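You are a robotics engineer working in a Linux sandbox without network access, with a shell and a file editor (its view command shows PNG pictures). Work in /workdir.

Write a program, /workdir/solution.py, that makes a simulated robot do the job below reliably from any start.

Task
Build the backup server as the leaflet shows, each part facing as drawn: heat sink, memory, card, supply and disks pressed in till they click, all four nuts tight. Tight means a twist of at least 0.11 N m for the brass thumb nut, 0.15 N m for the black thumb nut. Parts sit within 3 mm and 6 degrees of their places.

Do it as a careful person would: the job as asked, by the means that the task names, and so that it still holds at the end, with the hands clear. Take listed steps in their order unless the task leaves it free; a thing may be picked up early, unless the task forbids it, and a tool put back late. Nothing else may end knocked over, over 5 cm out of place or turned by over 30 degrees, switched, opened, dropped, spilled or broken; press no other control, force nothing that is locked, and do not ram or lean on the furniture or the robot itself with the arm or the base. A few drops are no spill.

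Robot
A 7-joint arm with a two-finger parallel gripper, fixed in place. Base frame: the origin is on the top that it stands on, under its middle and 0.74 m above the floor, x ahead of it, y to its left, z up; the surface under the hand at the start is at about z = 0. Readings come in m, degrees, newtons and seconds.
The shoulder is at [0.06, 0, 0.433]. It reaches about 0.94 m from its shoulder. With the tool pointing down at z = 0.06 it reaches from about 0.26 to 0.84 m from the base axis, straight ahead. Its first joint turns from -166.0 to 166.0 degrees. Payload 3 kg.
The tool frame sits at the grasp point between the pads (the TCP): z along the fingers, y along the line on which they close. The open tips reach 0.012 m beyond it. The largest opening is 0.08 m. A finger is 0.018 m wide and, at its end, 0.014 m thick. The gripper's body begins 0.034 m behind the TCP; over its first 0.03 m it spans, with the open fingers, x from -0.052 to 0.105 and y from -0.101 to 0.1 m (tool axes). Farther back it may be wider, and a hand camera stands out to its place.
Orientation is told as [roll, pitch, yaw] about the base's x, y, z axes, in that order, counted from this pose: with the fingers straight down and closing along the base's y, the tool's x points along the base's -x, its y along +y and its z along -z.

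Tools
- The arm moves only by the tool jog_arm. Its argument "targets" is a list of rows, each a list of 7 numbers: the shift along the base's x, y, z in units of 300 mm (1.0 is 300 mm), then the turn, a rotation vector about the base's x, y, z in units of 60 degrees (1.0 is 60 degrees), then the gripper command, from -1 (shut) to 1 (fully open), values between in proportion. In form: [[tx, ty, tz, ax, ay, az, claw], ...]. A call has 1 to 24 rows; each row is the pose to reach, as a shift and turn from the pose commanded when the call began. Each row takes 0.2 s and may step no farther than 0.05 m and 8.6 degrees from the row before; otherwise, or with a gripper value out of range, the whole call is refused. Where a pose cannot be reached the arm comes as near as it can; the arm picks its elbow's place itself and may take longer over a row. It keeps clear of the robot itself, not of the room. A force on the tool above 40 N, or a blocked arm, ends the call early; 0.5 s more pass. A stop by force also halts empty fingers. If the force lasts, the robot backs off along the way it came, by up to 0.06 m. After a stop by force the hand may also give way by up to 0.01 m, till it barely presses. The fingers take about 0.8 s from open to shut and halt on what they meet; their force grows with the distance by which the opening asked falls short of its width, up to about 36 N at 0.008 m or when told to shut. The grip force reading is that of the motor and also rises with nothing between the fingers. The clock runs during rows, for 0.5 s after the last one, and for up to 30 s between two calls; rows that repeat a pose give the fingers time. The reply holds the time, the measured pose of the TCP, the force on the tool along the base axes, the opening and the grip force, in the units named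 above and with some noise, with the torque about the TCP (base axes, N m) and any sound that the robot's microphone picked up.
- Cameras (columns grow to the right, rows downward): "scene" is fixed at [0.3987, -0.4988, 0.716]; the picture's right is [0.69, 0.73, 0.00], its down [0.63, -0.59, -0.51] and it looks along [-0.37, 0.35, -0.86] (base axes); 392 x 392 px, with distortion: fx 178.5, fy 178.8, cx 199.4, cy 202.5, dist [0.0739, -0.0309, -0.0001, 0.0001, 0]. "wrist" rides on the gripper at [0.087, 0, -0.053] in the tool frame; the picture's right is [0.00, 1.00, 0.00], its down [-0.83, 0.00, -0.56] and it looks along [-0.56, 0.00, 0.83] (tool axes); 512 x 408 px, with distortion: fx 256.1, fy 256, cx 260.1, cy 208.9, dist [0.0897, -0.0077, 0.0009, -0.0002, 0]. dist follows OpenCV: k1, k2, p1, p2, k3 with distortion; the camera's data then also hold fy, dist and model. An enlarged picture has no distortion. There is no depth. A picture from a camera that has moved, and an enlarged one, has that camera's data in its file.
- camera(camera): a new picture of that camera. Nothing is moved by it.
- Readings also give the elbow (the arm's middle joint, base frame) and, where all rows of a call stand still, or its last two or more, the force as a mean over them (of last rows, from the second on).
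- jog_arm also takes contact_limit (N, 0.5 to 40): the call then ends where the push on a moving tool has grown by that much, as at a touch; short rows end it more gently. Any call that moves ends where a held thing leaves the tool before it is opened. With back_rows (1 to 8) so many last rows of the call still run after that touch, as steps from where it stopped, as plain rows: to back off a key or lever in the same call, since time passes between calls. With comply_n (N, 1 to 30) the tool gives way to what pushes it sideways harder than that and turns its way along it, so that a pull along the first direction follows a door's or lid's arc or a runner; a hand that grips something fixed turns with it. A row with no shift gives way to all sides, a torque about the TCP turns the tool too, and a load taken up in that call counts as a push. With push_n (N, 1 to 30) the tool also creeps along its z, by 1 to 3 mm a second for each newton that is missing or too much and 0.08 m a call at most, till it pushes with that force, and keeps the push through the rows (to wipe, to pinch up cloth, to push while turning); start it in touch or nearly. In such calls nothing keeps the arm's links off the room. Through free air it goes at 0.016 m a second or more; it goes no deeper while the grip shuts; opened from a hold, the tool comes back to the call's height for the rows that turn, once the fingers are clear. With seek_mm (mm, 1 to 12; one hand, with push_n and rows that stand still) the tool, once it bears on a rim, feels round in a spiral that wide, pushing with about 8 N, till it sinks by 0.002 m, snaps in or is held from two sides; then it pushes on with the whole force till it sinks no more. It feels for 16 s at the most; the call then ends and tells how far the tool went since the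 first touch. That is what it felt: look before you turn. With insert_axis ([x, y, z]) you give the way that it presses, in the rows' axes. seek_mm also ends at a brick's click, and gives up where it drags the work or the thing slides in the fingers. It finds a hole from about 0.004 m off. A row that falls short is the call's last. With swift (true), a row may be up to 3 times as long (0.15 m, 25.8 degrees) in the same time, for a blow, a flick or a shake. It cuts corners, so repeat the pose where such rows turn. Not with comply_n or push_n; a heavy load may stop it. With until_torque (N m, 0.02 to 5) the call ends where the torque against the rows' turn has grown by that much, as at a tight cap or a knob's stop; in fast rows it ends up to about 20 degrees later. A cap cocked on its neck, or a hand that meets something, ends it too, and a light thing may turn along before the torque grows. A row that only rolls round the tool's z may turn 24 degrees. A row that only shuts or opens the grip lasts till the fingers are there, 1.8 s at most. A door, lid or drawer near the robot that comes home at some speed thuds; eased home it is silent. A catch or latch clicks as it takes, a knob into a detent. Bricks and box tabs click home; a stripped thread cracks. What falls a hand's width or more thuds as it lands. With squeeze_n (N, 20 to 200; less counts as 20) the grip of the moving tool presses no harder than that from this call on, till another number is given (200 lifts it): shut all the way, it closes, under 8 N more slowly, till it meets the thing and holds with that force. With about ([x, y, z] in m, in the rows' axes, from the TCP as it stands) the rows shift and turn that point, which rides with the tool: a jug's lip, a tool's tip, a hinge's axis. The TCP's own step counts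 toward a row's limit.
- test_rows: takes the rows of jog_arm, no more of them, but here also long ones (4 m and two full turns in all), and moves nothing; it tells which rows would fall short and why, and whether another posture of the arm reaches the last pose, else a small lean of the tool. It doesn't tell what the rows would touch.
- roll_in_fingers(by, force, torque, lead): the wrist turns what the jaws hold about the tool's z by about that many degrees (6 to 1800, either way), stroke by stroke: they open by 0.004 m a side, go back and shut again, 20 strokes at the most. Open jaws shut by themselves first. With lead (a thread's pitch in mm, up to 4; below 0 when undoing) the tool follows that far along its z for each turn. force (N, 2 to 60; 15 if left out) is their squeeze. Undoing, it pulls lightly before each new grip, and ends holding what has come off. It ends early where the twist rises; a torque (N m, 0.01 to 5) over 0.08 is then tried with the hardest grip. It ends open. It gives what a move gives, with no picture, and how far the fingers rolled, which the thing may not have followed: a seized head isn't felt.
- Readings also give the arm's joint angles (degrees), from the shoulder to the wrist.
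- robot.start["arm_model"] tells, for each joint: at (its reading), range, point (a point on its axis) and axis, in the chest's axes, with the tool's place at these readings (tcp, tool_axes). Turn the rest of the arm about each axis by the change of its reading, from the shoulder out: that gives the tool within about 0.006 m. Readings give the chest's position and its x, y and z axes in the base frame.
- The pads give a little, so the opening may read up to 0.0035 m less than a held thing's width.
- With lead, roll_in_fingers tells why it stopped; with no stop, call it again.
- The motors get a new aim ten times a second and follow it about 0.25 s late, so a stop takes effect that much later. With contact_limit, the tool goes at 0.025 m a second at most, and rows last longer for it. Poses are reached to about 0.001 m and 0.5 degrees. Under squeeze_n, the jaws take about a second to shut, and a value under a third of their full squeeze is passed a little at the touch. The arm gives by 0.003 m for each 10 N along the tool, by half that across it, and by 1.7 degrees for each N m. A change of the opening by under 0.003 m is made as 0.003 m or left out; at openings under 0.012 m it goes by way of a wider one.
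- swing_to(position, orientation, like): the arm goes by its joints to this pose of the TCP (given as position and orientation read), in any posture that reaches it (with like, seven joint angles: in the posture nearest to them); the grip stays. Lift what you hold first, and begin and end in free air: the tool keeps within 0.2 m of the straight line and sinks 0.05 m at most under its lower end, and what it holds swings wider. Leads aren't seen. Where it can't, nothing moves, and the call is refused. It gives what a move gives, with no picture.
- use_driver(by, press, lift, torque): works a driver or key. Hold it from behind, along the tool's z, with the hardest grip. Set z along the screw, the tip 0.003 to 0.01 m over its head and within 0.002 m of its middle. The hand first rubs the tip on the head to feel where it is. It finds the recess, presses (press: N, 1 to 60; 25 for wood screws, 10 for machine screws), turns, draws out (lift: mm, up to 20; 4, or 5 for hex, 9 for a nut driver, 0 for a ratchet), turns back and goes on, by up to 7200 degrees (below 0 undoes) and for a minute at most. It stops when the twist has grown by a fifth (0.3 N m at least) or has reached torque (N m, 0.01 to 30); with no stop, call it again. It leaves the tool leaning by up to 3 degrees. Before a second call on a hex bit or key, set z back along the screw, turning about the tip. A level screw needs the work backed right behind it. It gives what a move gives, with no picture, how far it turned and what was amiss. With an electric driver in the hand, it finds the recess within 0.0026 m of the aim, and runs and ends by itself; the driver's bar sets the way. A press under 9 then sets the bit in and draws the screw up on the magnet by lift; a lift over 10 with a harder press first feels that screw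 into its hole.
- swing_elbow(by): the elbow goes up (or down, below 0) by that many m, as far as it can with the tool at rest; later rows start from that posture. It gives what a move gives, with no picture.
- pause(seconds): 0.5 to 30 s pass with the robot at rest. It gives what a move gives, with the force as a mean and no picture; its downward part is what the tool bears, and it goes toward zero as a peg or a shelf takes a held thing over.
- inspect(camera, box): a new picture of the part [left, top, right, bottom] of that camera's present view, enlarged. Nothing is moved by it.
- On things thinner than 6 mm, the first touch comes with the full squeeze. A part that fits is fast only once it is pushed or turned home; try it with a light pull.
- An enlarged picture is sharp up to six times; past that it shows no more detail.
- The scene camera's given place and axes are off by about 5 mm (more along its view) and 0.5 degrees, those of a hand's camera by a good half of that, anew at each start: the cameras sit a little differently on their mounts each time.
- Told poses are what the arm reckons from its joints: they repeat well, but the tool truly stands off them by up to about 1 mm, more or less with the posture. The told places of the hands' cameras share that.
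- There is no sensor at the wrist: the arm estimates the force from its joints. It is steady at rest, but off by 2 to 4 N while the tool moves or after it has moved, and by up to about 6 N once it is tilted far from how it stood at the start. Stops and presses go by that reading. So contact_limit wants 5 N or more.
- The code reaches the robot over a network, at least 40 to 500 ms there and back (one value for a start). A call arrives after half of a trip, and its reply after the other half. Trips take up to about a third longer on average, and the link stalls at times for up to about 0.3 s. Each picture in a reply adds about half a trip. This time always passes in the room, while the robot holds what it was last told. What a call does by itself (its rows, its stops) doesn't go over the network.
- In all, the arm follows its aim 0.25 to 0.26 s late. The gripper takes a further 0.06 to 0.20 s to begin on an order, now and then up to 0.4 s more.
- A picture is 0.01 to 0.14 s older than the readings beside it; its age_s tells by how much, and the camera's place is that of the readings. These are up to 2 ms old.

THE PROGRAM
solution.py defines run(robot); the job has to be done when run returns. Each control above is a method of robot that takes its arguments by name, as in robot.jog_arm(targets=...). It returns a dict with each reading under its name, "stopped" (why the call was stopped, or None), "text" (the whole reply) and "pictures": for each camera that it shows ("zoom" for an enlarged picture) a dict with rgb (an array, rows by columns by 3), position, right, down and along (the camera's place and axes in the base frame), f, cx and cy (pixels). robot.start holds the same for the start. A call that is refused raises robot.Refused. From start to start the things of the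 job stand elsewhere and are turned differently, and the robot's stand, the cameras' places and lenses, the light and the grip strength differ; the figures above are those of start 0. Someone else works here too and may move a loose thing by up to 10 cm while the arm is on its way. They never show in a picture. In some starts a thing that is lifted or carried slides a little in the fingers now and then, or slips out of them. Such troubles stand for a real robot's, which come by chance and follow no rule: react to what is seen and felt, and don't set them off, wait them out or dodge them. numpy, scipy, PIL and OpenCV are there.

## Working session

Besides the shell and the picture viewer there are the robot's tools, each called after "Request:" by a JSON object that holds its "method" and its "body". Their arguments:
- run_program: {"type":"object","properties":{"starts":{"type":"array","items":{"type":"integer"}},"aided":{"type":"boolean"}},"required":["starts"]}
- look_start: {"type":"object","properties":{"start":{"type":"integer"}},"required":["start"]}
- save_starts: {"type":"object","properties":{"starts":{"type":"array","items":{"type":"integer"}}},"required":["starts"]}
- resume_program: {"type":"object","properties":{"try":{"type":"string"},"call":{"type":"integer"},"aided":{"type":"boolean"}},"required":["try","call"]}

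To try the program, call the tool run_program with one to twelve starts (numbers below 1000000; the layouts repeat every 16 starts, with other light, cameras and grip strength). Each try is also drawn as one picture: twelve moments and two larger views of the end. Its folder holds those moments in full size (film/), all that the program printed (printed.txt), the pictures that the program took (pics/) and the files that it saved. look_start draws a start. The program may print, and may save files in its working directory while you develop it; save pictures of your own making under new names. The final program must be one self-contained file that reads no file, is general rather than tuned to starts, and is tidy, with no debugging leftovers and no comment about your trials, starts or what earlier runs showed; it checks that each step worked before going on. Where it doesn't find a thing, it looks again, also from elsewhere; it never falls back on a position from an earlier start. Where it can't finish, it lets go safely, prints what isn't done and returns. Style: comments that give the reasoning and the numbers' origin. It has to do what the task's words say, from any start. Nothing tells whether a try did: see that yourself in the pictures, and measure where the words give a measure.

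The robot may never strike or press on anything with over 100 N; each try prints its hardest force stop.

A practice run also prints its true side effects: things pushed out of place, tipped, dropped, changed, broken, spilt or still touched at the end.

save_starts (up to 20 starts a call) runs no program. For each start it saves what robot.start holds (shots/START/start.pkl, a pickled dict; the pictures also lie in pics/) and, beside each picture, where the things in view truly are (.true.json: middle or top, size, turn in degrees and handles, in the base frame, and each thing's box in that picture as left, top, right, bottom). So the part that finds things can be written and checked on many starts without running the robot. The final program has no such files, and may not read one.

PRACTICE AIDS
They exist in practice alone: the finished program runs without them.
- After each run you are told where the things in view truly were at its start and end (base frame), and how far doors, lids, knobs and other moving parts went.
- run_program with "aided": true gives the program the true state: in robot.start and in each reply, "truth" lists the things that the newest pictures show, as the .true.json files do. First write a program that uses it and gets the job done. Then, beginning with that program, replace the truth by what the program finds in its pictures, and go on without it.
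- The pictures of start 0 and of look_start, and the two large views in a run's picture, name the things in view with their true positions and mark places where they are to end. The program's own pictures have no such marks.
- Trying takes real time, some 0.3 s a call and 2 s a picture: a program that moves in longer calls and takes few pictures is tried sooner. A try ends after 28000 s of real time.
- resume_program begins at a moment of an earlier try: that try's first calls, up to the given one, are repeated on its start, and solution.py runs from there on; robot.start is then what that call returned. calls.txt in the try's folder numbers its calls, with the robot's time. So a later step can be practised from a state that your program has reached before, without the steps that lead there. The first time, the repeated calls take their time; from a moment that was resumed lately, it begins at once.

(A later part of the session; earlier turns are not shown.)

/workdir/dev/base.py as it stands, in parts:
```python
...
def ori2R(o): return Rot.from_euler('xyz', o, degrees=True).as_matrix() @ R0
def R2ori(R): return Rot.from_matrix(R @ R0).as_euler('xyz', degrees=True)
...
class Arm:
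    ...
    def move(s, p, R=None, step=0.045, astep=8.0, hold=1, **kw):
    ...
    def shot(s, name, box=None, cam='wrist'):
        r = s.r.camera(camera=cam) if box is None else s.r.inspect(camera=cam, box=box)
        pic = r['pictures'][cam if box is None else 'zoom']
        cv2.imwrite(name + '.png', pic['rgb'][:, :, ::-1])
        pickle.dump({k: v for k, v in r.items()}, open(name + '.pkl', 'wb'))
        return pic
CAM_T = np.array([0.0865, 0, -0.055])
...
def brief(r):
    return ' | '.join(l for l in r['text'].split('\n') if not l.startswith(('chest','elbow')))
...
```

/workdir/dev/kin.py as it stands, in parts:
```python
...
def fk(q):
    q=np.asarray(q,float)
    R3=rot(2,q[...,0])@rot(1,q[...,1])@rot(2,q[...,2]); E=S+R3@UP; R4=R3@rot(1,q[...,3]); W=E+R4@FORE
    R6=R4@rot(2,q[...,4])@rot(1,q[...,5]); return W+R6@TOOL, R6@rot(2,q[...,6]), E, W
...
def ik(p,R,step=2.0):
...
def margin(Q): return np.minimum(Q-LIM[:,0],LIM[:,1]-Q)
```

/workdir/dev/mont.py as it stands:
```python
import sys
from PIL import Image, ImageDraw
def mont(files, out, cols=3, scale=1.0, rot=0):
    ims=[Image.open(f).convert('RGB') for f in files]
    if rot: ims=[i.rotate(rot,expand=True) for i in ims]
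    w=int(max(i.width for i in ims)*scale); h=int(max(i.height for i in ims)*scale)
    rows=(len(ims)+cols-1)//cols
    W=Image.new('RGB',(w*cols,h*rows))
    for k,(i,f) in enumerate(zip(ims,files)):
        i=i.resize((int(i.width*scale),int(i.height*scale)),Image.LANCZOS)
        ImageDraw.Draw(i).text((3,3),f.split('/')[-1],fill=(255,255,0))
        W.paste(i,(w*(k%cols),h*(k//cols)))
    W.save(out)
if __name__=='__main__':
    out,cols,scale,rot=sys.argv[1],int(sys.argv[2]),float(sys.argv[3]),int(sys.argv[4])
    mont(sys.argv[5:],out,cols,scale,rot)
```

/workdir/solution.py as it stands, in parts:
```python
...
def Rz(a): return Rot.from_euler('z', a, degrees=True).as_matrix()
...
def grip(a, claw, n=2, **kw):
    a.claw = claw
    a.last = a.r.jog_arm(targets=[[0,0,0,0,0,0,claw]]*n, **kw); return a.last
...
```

View /workdir/pics/m.png

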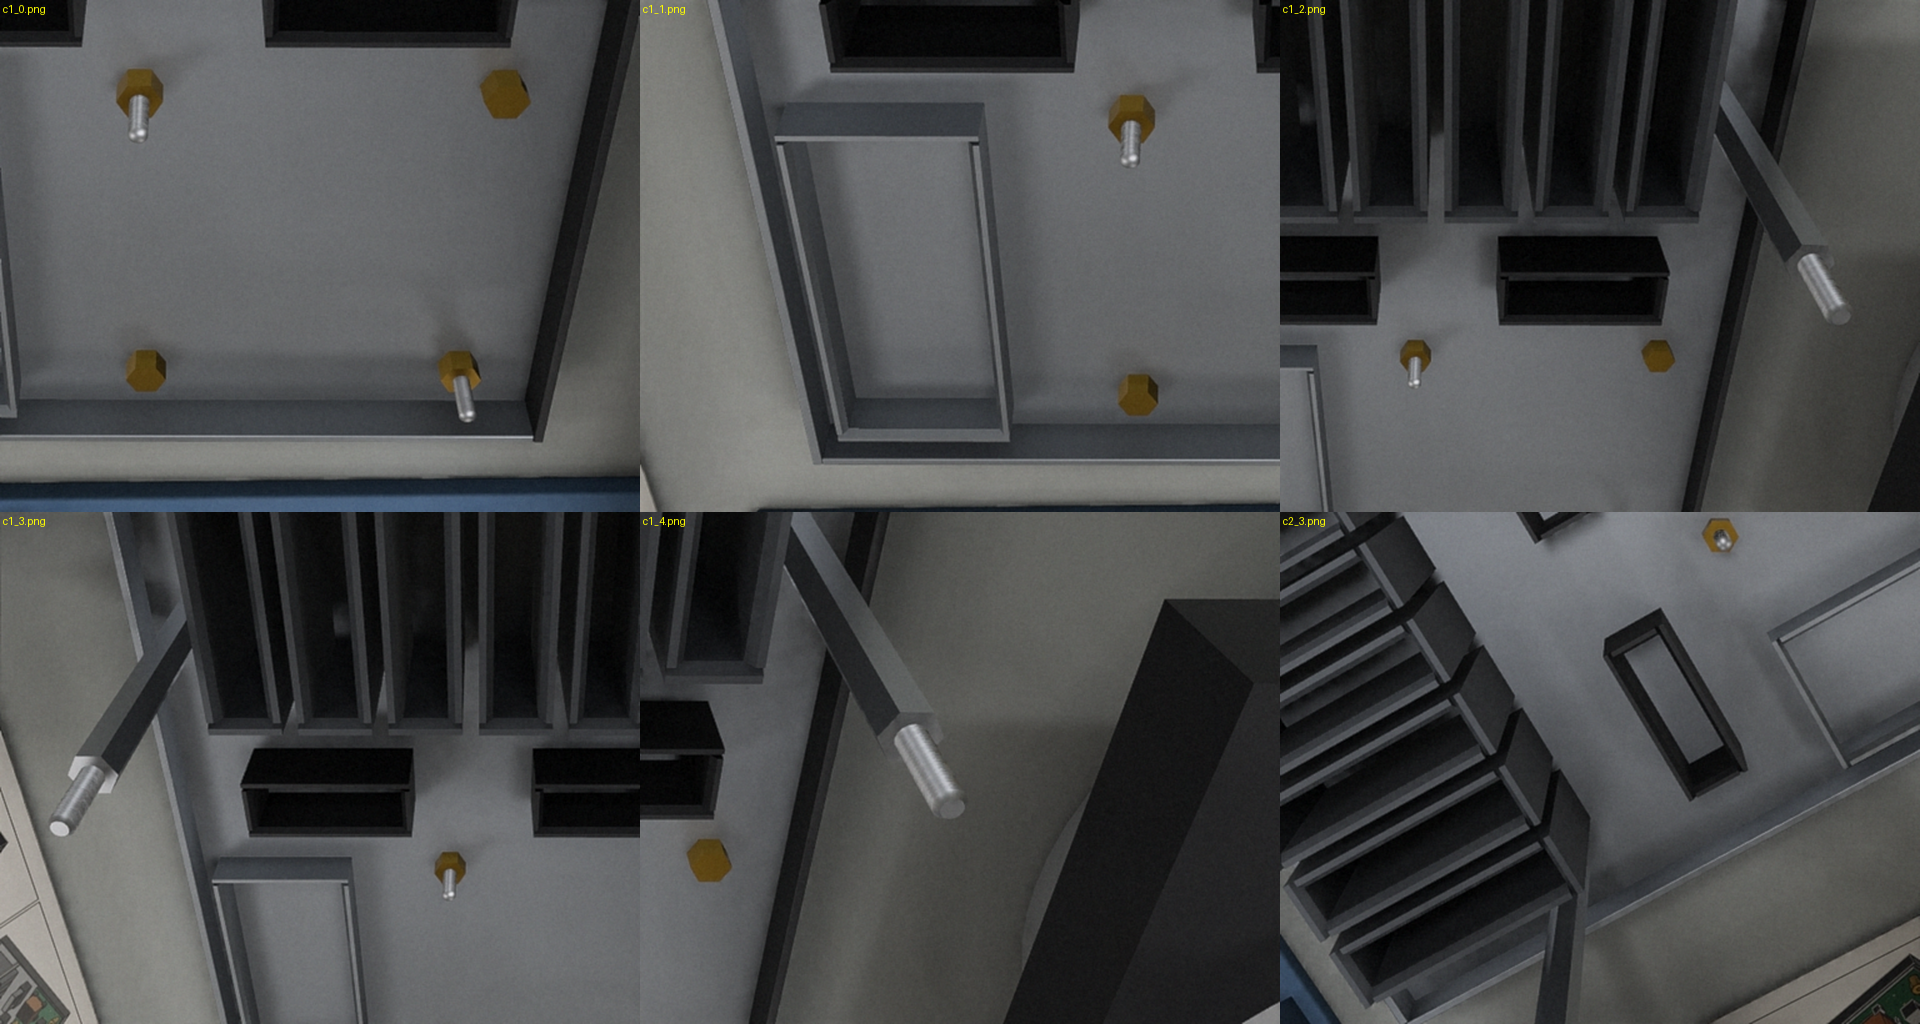

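```bash
cd /workdir; cat dev/base.py dev/kin.py > dev/explore.py; cat >> dev/explore.py <<'EOF'
def pick_q(a,p,R):
    Q=ik(np.array(p),R); q0=np.array(a.last['joint angles'])
    if not len(Q): print('noik',p); return None
    m=np.minimum(margin(Q).min(1),12)
    c=-m*10+0.3*abs(Q-q0).max(1)+2*np.maximum(abs(Q[:,1])-45,0)+0.3*abs(Q[:,2])
    return Q[np.argmin(c)]
def swing_q(a,q,n=1):
    q0=np.array(a.last['joint angles']); t0=a.last['time_s']
    for i in range(1,n+1):
        qi=q0+(q-q0)*i/n; p,R,_,_=fk(qi)
        try: r=a.r.swing_to(position=[float(x) for x in p],orientation=[float(x) for x in R2ori(R)],like=[float(x) for x in qi])
        except a.r.Refused as e: print('refused',i,n,qi.round(),e); return False
        a.last=r; a.p=p; a.R=R
    P=fk(q0+np.linspace(0,1,20)[:,None]*(q-q0))[0]
    print('%.1fs'%(r['time_s']-t0),q.round(),abs(np.array(r['joint angles'])-q).max().round(1),'zmin %.3f'%P[:,2].min(),r['stopped'])
    return True
def swing(a,p,R,n=1):
    q=pick_q(a,p,R)
    return q is not None and swing_q(a,q,n)
def zoom(a,n,X,w):
    cam=a.p+a.R@CAM_T; v=a.R.T@(np.array(X)-cam); z=v@[-.562,0,.827]; u=260+256*v[1]/z; vv=209+256*(v@[-.827,0,-.562])/z
    h=w/2/z*256
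    try: a.shot(n,[int(max(u-h,0)),int(max(vv-.8*h,0)),int(min(u+h,512)),int(min(vv+.8*h,408))])
    except a.r.Refused as e: print(n,e)
np.set_printoptions(suppress=True,linewidth=200)
EOF
cat dev/explore.py > solution.py; cat >> solution.py <<'EOF'
def run(robot):
    a = Arm(robot)
    a.move([0.38,-0.3,0.27],ori2R([0,0,0])); a.move([0.39,0.0,0.25])
    swing(a,[0.36,0.05,0.2],ori2R([0,0,-90]),2)
    swing(a,[0.33,0.08,0.17],ori2R([0,0,180]),3); a.shot('v0')
    swing(a,[0.28,0.1,0.12],ori2R([0,0,180])); a.shot('v1')
    swing(a,[0.27,0.1,0.08],ori2R([0,0,180])); a.shot('v2'); print(brief(a.last))
    def test(p,yaw):
        d=np.array(p)-a.p
        return robot.test_rows(targets=[[d[0]/.3,d[1]/.3,d[2]/.3,0,0,0,1],[d[0]/.3,d[1]/.3,d[2]/.3,0,0,yaw/60,1]])['text'][:170]
    for y in (0.085,0.2):
        for z in (0.035,0.08):
            print(y,z,test([0.12,y,z],0))
    for x in (0.2,0.22,0.24):
        for yaw in (120,-120): print(x,yaw,test([x,0.085,0.035],yaw))
    swing(a,[0.27,0.2,0.12],ori2R([0,0,200])); a.shot('v3')
    swing(a,[0.27,0.0,0.19],ori2R([0,0,160])); a.shot('v4')
    swing(a,[0.27,-0.1,0.19],ori2R([0,0,160])); a.shot('v5')
EOF
```

```text
(no output)
```

Request:
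{"method": "run_program", "body": {"starts": [9]}}

```text
start 9: the program ran to its end; ended at 32 s after 28 calls; force stops 0; side effects: none; picture: runs/010_start9/film.png
truly, at the start (base frame, m): server chassis middle [0.263, -0.053, 0.065], turned -89.0 degrees; mainboard middle [0.315, 0.335, 0.02], turned -90.0 degrees; cooling fan middle [0.236, -0.391, 0.033], turned -137.0 degrees; cooling fan middle [0.225, -0.31, 0.033], turned -90.0 degrees; clamp bar middle [0.275, -0.468, 0.013], turned -90.0 degrees; brass thumb nut middle [0.052, 0.321, 0.009], turned -16.0 degrees; memory module middle [0.36, 0.195, 0.023], turned -90.0 degrees; memory module middle [0.31, 0.195, 0.023], turned -90.0 degrees; network card middle [0.245, 0.195, 0.031], turned -90.0 degrees; power supply middle [0.137, -0.298, 0.028], turned -90.0 degrees; hard disk middle [0.341, -0.275, 0.068], turned -90.0 degrees; hard disk middle [0.295, -0.275, 0.068], turned -90.0 degrees; hard disk middle [0.387, -0.275, 0.068], turned -90.0 degrees; hard disk middle [0.387, -0.38, 0.068], turned -90.0 degrees; hard disk middle [0.341, -0.38, 0.068], turned -90.0 degrees; hard disk middle [0.295, -0.38, 0.068], turned -90.0 degrees
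truly, at the end (base frame, m): server chassis middle [0.263, -0.053, 0.065], turned -89.0 degrees; mainboard middle [0.315, 0.335, 0.02], turned -90.0 degrees; cooling fan middle [0.236, -0.391, 0.033], turned -137.0 degrees; cooling fan middle [0.225, -0.31, 0.033], turned -90.0 degrees; clamp bar middle [0.275, -0.468, 0.013], turned -90.0 degrees; brass thumb nut middle [0.155, 0.23, 0.019], turned -90.0 degrees; brass thumb nut middle [0.052, 0.321, 0.009], turned -16.0 degrees; heat sink middle [0.16, 0.295, 0.024], turned -90.0 degrees; memory module middle [0.36, 0.195, 0.023], turned -90.0 degrees; memory module middle [0.31, 0.195, 0.023], turned -90.0 degrees; network card middle [0.245, 0.195, 0.031], turned -90.0 degrees; power supply middle [0.137, -0.298, 0.028], turned -90.0 degrees; hard disk middle [0.341, -0.275, 0.068], turned -90.0 degrees; hard disk middle [0.295, -0.275, 0.068], turned -90.0 degrees; hard disk middle [0.387, -0.275, 0.068], turned -90.0 degrees; hard disk middle [0.387, -0.38, 0.068], turned -90.0 degrees
4.0s [-59. -41.  89. 166.  74.  43.  51.] 2.6 zmin 0.200 None
5.5s [ -9.  18.  34. 147. 150. -20.  51.] 0.6 zmin 0.170 None
2.7s [ 23.  21.  10. 152. 152.  -8.  61.] 9.9 zmin 0.120 None
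2.1s [ 36.  29.  -0. 151. 151.   0.  65.] 1.8 zmin 0.080 None
time_s: 18.5 | position: [0.2697, 0.1, 0.0792] | orientation: [-0.2, -0.1, -179.9] | ft_force: [0.8, 0.4, 1.0] | wrist_torque: [0.13, 0.07, 0.07] | width: 0.0802 | grasp_force: 0.1 | joint angles: [36.5, 28.6, -0.1, 151.8, 149.5, 0.4, 66.8]
0.085 0.035 would fall short: row 1, 2 (row 1: the arm would meet the robot's body; short by 0.082 m and 0.0 degrees; no clear posture reaches the last pose from here)
0.085 0.08 would fall short: row 1, 2 (row 1: the arm would meet the robot's body; short by 0.066 m and 0.0 degrees; no clear posture reaches the last pose from here)
0.2 0.035 would fall short: row 1, 2 (row 1: the arm would meet the robot's body; short by 0.097 m and 0.0 degrees; no clear posture reaches the last pose from here)
0.2 0.08 would fall short: row 1, 2 (row 1: the arm would meet the robot's body; short by 0.048 m and 0.0 degrees; no clear posture reaches the last pose from here)
0.2 120 would fall short: row 2 (row 2: the arm would meet the robot's body; short by 0.001 m and 118.0 degrees; no clear posture reaches the last pose from here; it does with th
0.2 -120 would fall short: row 2 (row 2: the arm would meet the robot's body; short by 0.001 m and 119.0 degrees; no clear posture reaches the last pose from here; it does with th
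0.22 120 would fall short: row 2 (row 2: the arm would meet the robot's body; short by 0.0 m and 86.0 degrees; no clear posture reaches the last pose from here; it does with the t
0.22 -120 would fall short: row 2 (row 2: the arm would meet the robot's body; short by 0.0 m and 86.0 degrees; no clear posture reaches the last pose from here; it does with the t
0.24 120 would fall short: row 2 (row 2: the arm would meet the robot's body; short by 0.0 m and 65.0 degrees; no clear posture reaches the last pose from here; it does with the t
0.24 -120 would fall short: row 2 (row 2: the arm would meet the robot's body; short by 0.0 m and 69.0 degrees; no clear posture reaches the last pose from here; it does with the t
6.2s [ 36.  25.  15. 143. 152. -13.  57.] 7.4 zmin 0.079 None
4.3s [-58.   9.  68. 161. 151. -18.  57.] 0.4 zmin 0.120 None
2.5s [-74.  11.  58. 157. 151. -20.  31.] 1.7 zmin 0.190 None
```

```bash
cd /workdir; d=$(ls -d runs/*|tail -1); cat $d/printed.txt | head -12; python3 dev/mont.py pics/m.png 3 1 0 $d/v?.png
```

```text
4.0s [-59. -41.  89. 166.  74.  43.  51.] 2.6 zmin 0.200 None
5.5s [ -9.  18.  34. 147. 150. -20.  51.] 0.6 zmin 0.170 None
2.7s [ 23.  21.  10. 152. 152.  -8.  61.] 9.9 zmin 0.120 None
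2.1s [ 36.  29.  -0. 151. 151.   0.  65.] 1.8 zmin 0.080 None
time_s: 18.5 | position: [0.2697, 0.1, 0.0792] | orientation: [-0.2, -0.1, -179.9] | ft_force: [0.8, 0.4, 1.0] | wrist_torque: [0.13, 0.07, 0.07] | width: 0.0802 | grasp_force: 0.1 | joint angles: [36.5, 28.6, -0.1, 151.8, 149.5, 0.4, 66.8]
0.085 0.035 would fall short: row 1, 2 (row 1: the arm would meet the robot's body; short by 0.082 m and 0.0 degrees; no clear posture reaches the last pose from here)
0.085 0.08 would fall short: row 1, 2 (row 1: the arm would meet the robot's body; short by 0.066 m and 0.0 degrees; no clear posture reaches the last pose from here)
0.2 0.035 would fall short: row 1, 2 (row 1: the arm would meet the robot's body; short by 0.097 m and 0.0 degrees; no clear posture reaches the last pose from here)
0.2 0.08 would fall short: row 1, 2 (row 1: the arm would meet the robot's body; short by 0.048 m and 0.0 degrees; no clear posture reaches the last pose from here)
0.2 120 would fall short: row 2 (row 2: the arm would meet the robot's body; short by 0.001 m and 118.0 degrees; no clear posture reaches the last pose from here; it does with th
0.2 -120 would fall short: row 2 (row 2: the arm would meet the robot's body; short by 0.001 m and 119.0 degrees; no clear posture reaches the last pose from here; it does with th
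0.22 120 would fall short: row 2 (row 2: the arm would meet the robot's body; short by 0.0 m and 86.0 degrees; no clear posture reaches the last pose from here; it does with the t
```

View /workdir/pics/m.png

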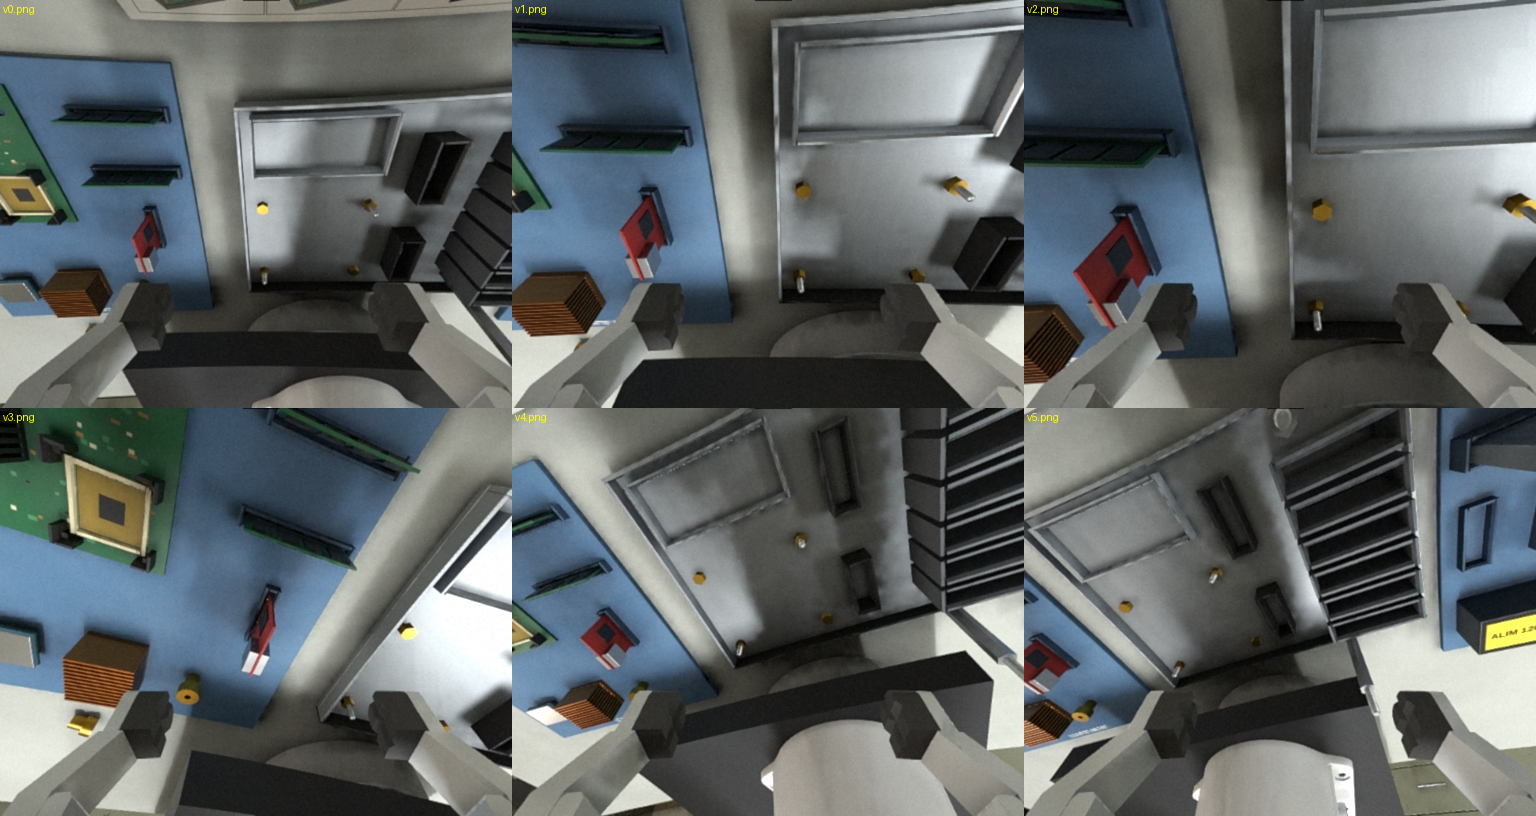

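```bash
cd /workdir
cat dev/explore.py > solution.py; cat >> solution.py <<'EOF'
def short(r): return (np.array(r['position'])*1000).round(1), r['orientation'], r['ft_force'], r['wrist_torque'], r['stopped']
def run(robot):
    a = Arm(robot)
    ch=[t for t in robot.start['truth'] if 'chassis' in t['name']][0]
    c=np.array(ch['centre']); c[2]=0; Rc=Rz(ch['yaw'])
    a.move([0.38,-0.3,0.27],ori2R([0,0,0])); a.move([0.39,0.0,0.25]); a.shot('v0')
    P=c+Rc@np.array([-0.115,0.080,0.02]); a.claw=-1
    a.move(P+[0.01,0,0.08]); a.move(P+[0,0,0.02]); print(*short(a.move(P,contact_limit=8)))
    for i in range(9):
        r=a.move(a.p+[0.004,0,0],step=0.001,hold=3); print(*short(r))
        if r['stopped']: break
    a.shot('v1')
    a.move(a.p+[-0.008,0,0]); a.move(a.p+[0,0,0.12]); a.claw=0; a.move([0.39,0.0,0.25]); a.shot('v2')
    r=robot.camera(camera='scene'); ch=[t for t in r['truth'] if 'chassis' in t['name']][0]; print(ch['centre'],ch['yaw'])
    c=np.array(ch['centre']); c[2]=0; Rc=Rz(ch['yaw'])
    P=c+Rc@np.array([0.012,0.055,0.033]); R=ori2R([0,0,ch['yaw']+90])
    a.move(P+[0.01,0,0.12],R); a.move(P+[0,0,0.02]); print(*short(a.move(P,contact_limit=8))); print(*short(grip(a,-1)))
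    for i in range(6):
        r=a.move(a.p+[0,0,0.002],step=0.001,hold=3); print(*short(r))
        if r['stopped']: break
    a.move(P,step=0.002); grip(a,0); a.move(a.p+[0,0,0.12])
EOF
```

```text
(no output)
```

Request:
{"method": "run_program", "body": {"starts": [9], "aided": true}}

```text
start 9: the program ran to its end; ended at 55 s after 29 calls; force stops 1, the hardest at 40 N; side effects: none; picture: runs/011_start9/film.png
truly, at the start (base frame, m): server chassis middle [0.263, -0.053, 0.065], turned -89.0 degrees; mainboard middle [0.315, 0.335, 0.02], turned -90.0 degrees; cooling fan middle [0.236, -0.391, 0.033], turned -137.0 degrees; cooling fan middle [0.225, -0.31, 0.033], turned -90.0 degrees; clamp bar middle [0.275, -0.468, 0.013], turned -90.0 degrees; brass thumb nut middle [0.052, 0.321, 0.009], turned -16.0 degrees; memory module middle [0.36, 0.195, 0.023], turned -90.0 degrees; memory module middle [0.31, 0.195, 0.023], turned -90.0 degrees; network card middle [0.245, 0.195, 0.031], turned -90.0 degrees; power supply middle [0.137, -0.298, 0.028], turned -90.0 degrees; hard disk middle [0.341, -0.275, 0.068], turned -90.0 degrees; hard disk middle [0.295, -0.275, 0.068], turned -90.0 degrees; hard disk middle [0.387, -0.275, 0.068], turned -90.0 degrees; hard disk middle [0.387, -0.38, 0.068], turned -90.0 degrees; hard disk middle [0.341, -0.38, 0.068], turned -90.0 degrees; hard disk middle [0.295, -0.38, 0.068], turned -90.0 degrees
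truly, at the end (base frame, m): server chassis middle [0.267, -0.052, 0.065], turned -89.0 degrees; mainboard middle [0.315, 0.335, 0.02], turned -90.0 degrees; cooling fan middle [0.236, -0.391, 0.033], turned -137.0 degrees; cooling fan middle [0.225, -0.31, 0.033], turned -90.0 degrees; clamp bar middle [0.275, -0.468, 0.013], turned -90.0 degrees; brass thumb nut middle [0.052, 0.321, 0.009], turned -16.0 degrees; memory module middle [0.36, 0.195, 0.023], turned -90.0 degrees; memory module middle [0.31, 0.195, 0.023], turned -90.0 degrees; network card middle [0.245, 0.195, 0.031], turned -90.0 degrees; power supply middle [0.137, -0.298, 0.028], turned -90.0 degrees; hard disk middle [0.341, -0.275, 0.068], turned -90.0 degrees; hard disk middle [0.295, -0.275, 0.068], turned -90.0 degrees; hard disk middle [0.387, -0.275, 0.068], turned -90.0 degrees; hard disk middle [0.387, -0.38, 0.068], turned -90.0 degrees; hard disk middle [0.341, -0.38, 0.068], turned -90.0 degrees; hard disk middle [0.295, -0.38, 0.068], turned -90.0 degrees
[340.8  62.9  20.7] [0.0, 0.0, 0.0] [1.1, -2.6, 3.7] [0.31, 0.0, 0.09] None
[345.   63.4  20.4] [0.0, 0.0, -0.1] [-2.7, -1.1, 5.6] [0.21, -0.15, 0.15] None
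[348.3  63.   20.4] [0.0, 0.0, 0.0] [-4.2, 0.1, 3.4] [0.09, -0.17, 0.02] None
[349.7  62.6  20.6] [0.0, 0.1, 0.2] [-10.1, -2.1, 4.4] [0.03, -0.15, 0.13] None
[353.2  62.6  20.6] [0.1, 0.2, 0.2] [-1.1, -0.7, -0.8] [0.15, -0.07, -0.18] stopped in row 5: the force on the tool passed its limit at 40 N (the readings are from after the stop); the commanded pose is now the measured one
[0.266, -0.052, 0.065] -89.0
[320.6 -63.1  33.3] [-0.1, -0.3, 1.1] [1.4, 0.7, -0.2] [0.1, -0.13, 0.05] None
[320.4 -63.6  33.4] [0.1, 0.1, 0.8] [1.4, -2.3, 1.0] [0.26, 0.41, -0.26] None
[320.4 -63.6  33.5] [0.2, 0.1, 0.7] [2.2, -1.9, -8.8] [0.0, -0.29, -0.18] None
[320.3 -63.3  33.7] [0.1, 0.0, 0.8] [0.4, 0.0, -9.9] [0.39, 0.3, -0.04] None
[320.  -63.3  34.8] [0.1, -0.1, 0.8] [-1.1, -0.1, -14.4] [0.04, -0.41, -0.19] None
[320.2 -63.4  37.4] [0.1, -0.4, 0.8] [-0.2, -1.4, -16.2] [0.14, -0.1, -0.24] None
[320.5 -62.9  39. ] [0.1, -0.2, 0.8] [-1.3, -2.8, -14.9] [0.62, -0.13, -0.1] None
[320.3 -63.   41. ] [0.1, -0.4, 0.9] [-1.2, -2.8, -17.1] [0.36, -0.27, -0.25] None
```

```bash
cd /workdir; d=$(ls -d runs/*|tail -1); cat $d/printed.txt | head -5; python3 dev/mont.py pics/m.png 3 1 0 $d/v?.png
```

```text
[340.8  62.9  20.7] [0.0, 0.0, 0.0] [1.1, -2.6, 3.7] [0.31, 0.0, 0.09] None
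[345.   63.4  20.4] [0.0, 0.0, -0.1] [-2.7, -1.1, 5.6] [0.21, -0.15, 0.15] None
[348.3  63.   20.4] [0.0, 0.0, 0.0] [-4.2, 0.1, 3.4] [0.09, -0.17, 0.02] None
[349.7  62.6  20.6] [0.0, 0.1, 0.2] [-10.1, -2.1, 4.4] [0.03, -0.15, 0.13] None
[353.2  62.6  20.6] [0.1, 0.2, 0.2] [-1.1, -0.7, -0.8] [0.15, -0.07, -0.18] stopped in row 5: the force on the tool passed its limit at 40 N (the readings are from after the stop); the commanded pose is now the measured one
```

View /workdir/pics/m.png

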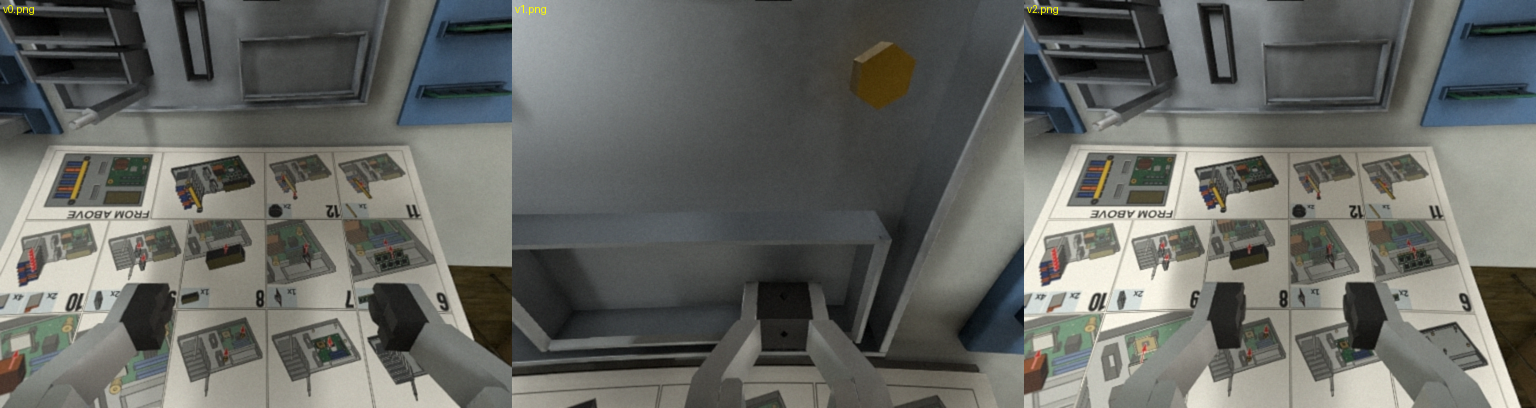

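```bash
cd /workdir; cat dev/explore.py > solution.py; cat >> solution.py <<'EOF'
def short(r): return (np.array(r['position'])*1000).round(1), r['orientation'], r['ft_force'], r['wrist_torque'], r['width'], r['stopped'], r.get('sound')
def run(robot):
    a = Arm(robot)
    ch=[t for t in robot.start['truth'] if 'chassis' in t['name']][0]
    c=np.array(ch['centre']); c[2]=0; Rc=Rz(ch['yaw'])
    a.move([0.38,-0.3,0.27],ori2R([0,0,0])); a.claw=0; a.move([0.39,0.0,0.25]); a.shot('v0')
    P=c+Rc@np.array([0.012,0.055,0.032]); R=ori2R([0,0,ch['yaw']+90])
    a.move(P+[0.01,0,0.12],R); a.move(P+[0,0,0.02]); print(*short(a.move(P,contact_limit=8))); print(*short(grip(a,-1)))
    print(*short(a.move(a.p+[0,0,0.011],step=0.001,hold=3)))
    for i in range(6):
        r=a.move(a.p+[0.005,0,0],step=0.001,hold=3); print(*short(r))
        if r['stopped']: break
    a.shot('v1')
    print(*short(a.move(a.p-[0,0,0.011],step=0.001))); grip(a,0); a.move(a.p+[0,0,0.12]);a.move([0.39,0.0,0.25]); a.shot('v2')
EOF
```

```text
(no output)
```

Request:
{"method": "run_program", "body": {"starts": [9], "aided": true}}

```text
start 9: the program ran to its end; ended at 44 s after 20 calls; force stops 0; side effects: none; picture: runs/012_start9/film.png
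truly, at the start (base frame, m): server chassis middle [0.263, -0.053, 0.065], turned -89.0 degrees; mainboard middle [0.315, 0.335, 0.02], turned -90.0 degrees; cooling fan middle [0.236, -0.391, 0.033], turned -137.0 degrees; cooling fan middle [0.225, -0.31, 0.033], turned -90.0 degrees; clamp bar middle [0.275, -0.468, 0.013], turned -90.0 degrees; brass thumb nut middle [0.052, 0.321, 0.009], turned -16.0 degrees; memory module middle [0.36, 0.195, 0.023], turned -90.0 degrees; memory module middle [0.31, 0.195, 0.023], turned -90.0 degrees; network card middle [0.245, 0.195, 0.031], turned -90.0 degrees; power supply middle [0.137, -0.298, 0.028], turned -90.0 degrees; hard disk middle [0.341, -0.275, 0.068], turned -90.0 degrees; hard disk middle [0.295, -0.275, 0.068], turned -90.0 degrees; hard disk middle [0.387, -0.275, 0.068], turned -90.0 degrees; hard disk middle [0.387, -0.38, 0.068], turned -90.0 degrees; hard disk middle [0.341, -0.38, 0.068], turned -90.0 degrees; hard disk middle [0.295, -0.38, 0.068], turned -90.0 degrees
truly, at the end (base frame, m): server chassis middle [0.293, -0.052, 0.065], turned -90.0 degrees; mainboard middle [0.315, 0.335, 0.02], turned -90.0 degrees; cooling fan middle [0.236, -0.391, 0.033], turned -137.0 degrees; cooling fan middle [0.225, -0.31, 0.033], turned -90.0 degrees; clamp bar middle [0.275, -0.468, 0.013], turned -90.0 degrees; brass thumb nut middle [0.052, 0.321, 0.009], turned -16.0 degrees; memory module middle [0.36, 0.195, 0.023], turned -90.0 degrees; memory module middle [0.31, 0.195, 0.023], turned -90.0 degrees; network card middle [0.245, 0.195, 0.031], turned -90.0 degrees; power supply middle [0.137, -0.298, 0.028], turned -90.0 degrees; hard disk middle [0.341, -0.275, 0.068], turned -90.0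 degrees; hard disk middle [0.295, -0.275, 0.068], turned -90.0 degrees; hard disk middle [0.387, -0.275, 0.068], turned -90.0 degrees; hard disk middle [0.387, -0.38, 0.068], turned -90.0 degrees; hard disk middle [0.341, -0.38, 0.068], turned -90.0 degrees; hard disk middle [0.295, -0.38, 0.068], turned -90.0 degrees
[318.2 -64.3  31.7] [0.1, 0.0, 0.8] [1.8, -2.1, 0.6] [0.36, -0.05, 0.14] 0.0399 None None
[318.1 -63.5  31.4] [0.2, 0.0, 1.4] [0.6, 0.1, -0.2] [0.44, -0.42, 0.6] 0.022 None None
[318.3 -63.9  39. ] [0.0, -0.3, 0.9] [-1.0, -1.9, -15.4] [0.02, -0.39, 0.01] 0.022 None None
[322.5 -64.2  39.2] [0.0, 0.1, 0.5] [-2.7, -0.7, -15.3] [-0.07, -0.06, -0.11] 0.022 None None
[327.1 -64.2  39. ] [0.0, 0.2, 0.3] [-2.9, -1.4, -12.6] [0.1, -0.15, -0.09] 0.022 None None
[332.8 -64.1  38.6] [0.1, 0.3, 0.4] [-2.6, -1.0, -14.0] [0.02, -0.1, -0.19] 0.022 None None
[337.4 -63.9  39.1] [0.1, 0.1, 0.3] [-2.2, -1.9, -14.4] [0.01, -0.22, -0.35] 0.022 None None
[342.4 -64.2  39.3] [0.0, 0.2, 0.2] [-2.6, -0.5, -12.0] [0.14, 0.03, -0.36] 0.022 None None
[347.  -64.5  39.1] [0.0, 0.2, 0.2] [-3.9, 0.3, -13.9] [-0.18, -0.13, -0.25] 0.022 None None
[348.3 -63.7  32.3] [0.1, 0.3, 0.5] [-2.8, 2.5, 1.4] [0.27, 0.3, -0.27] 0.022 None None
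```

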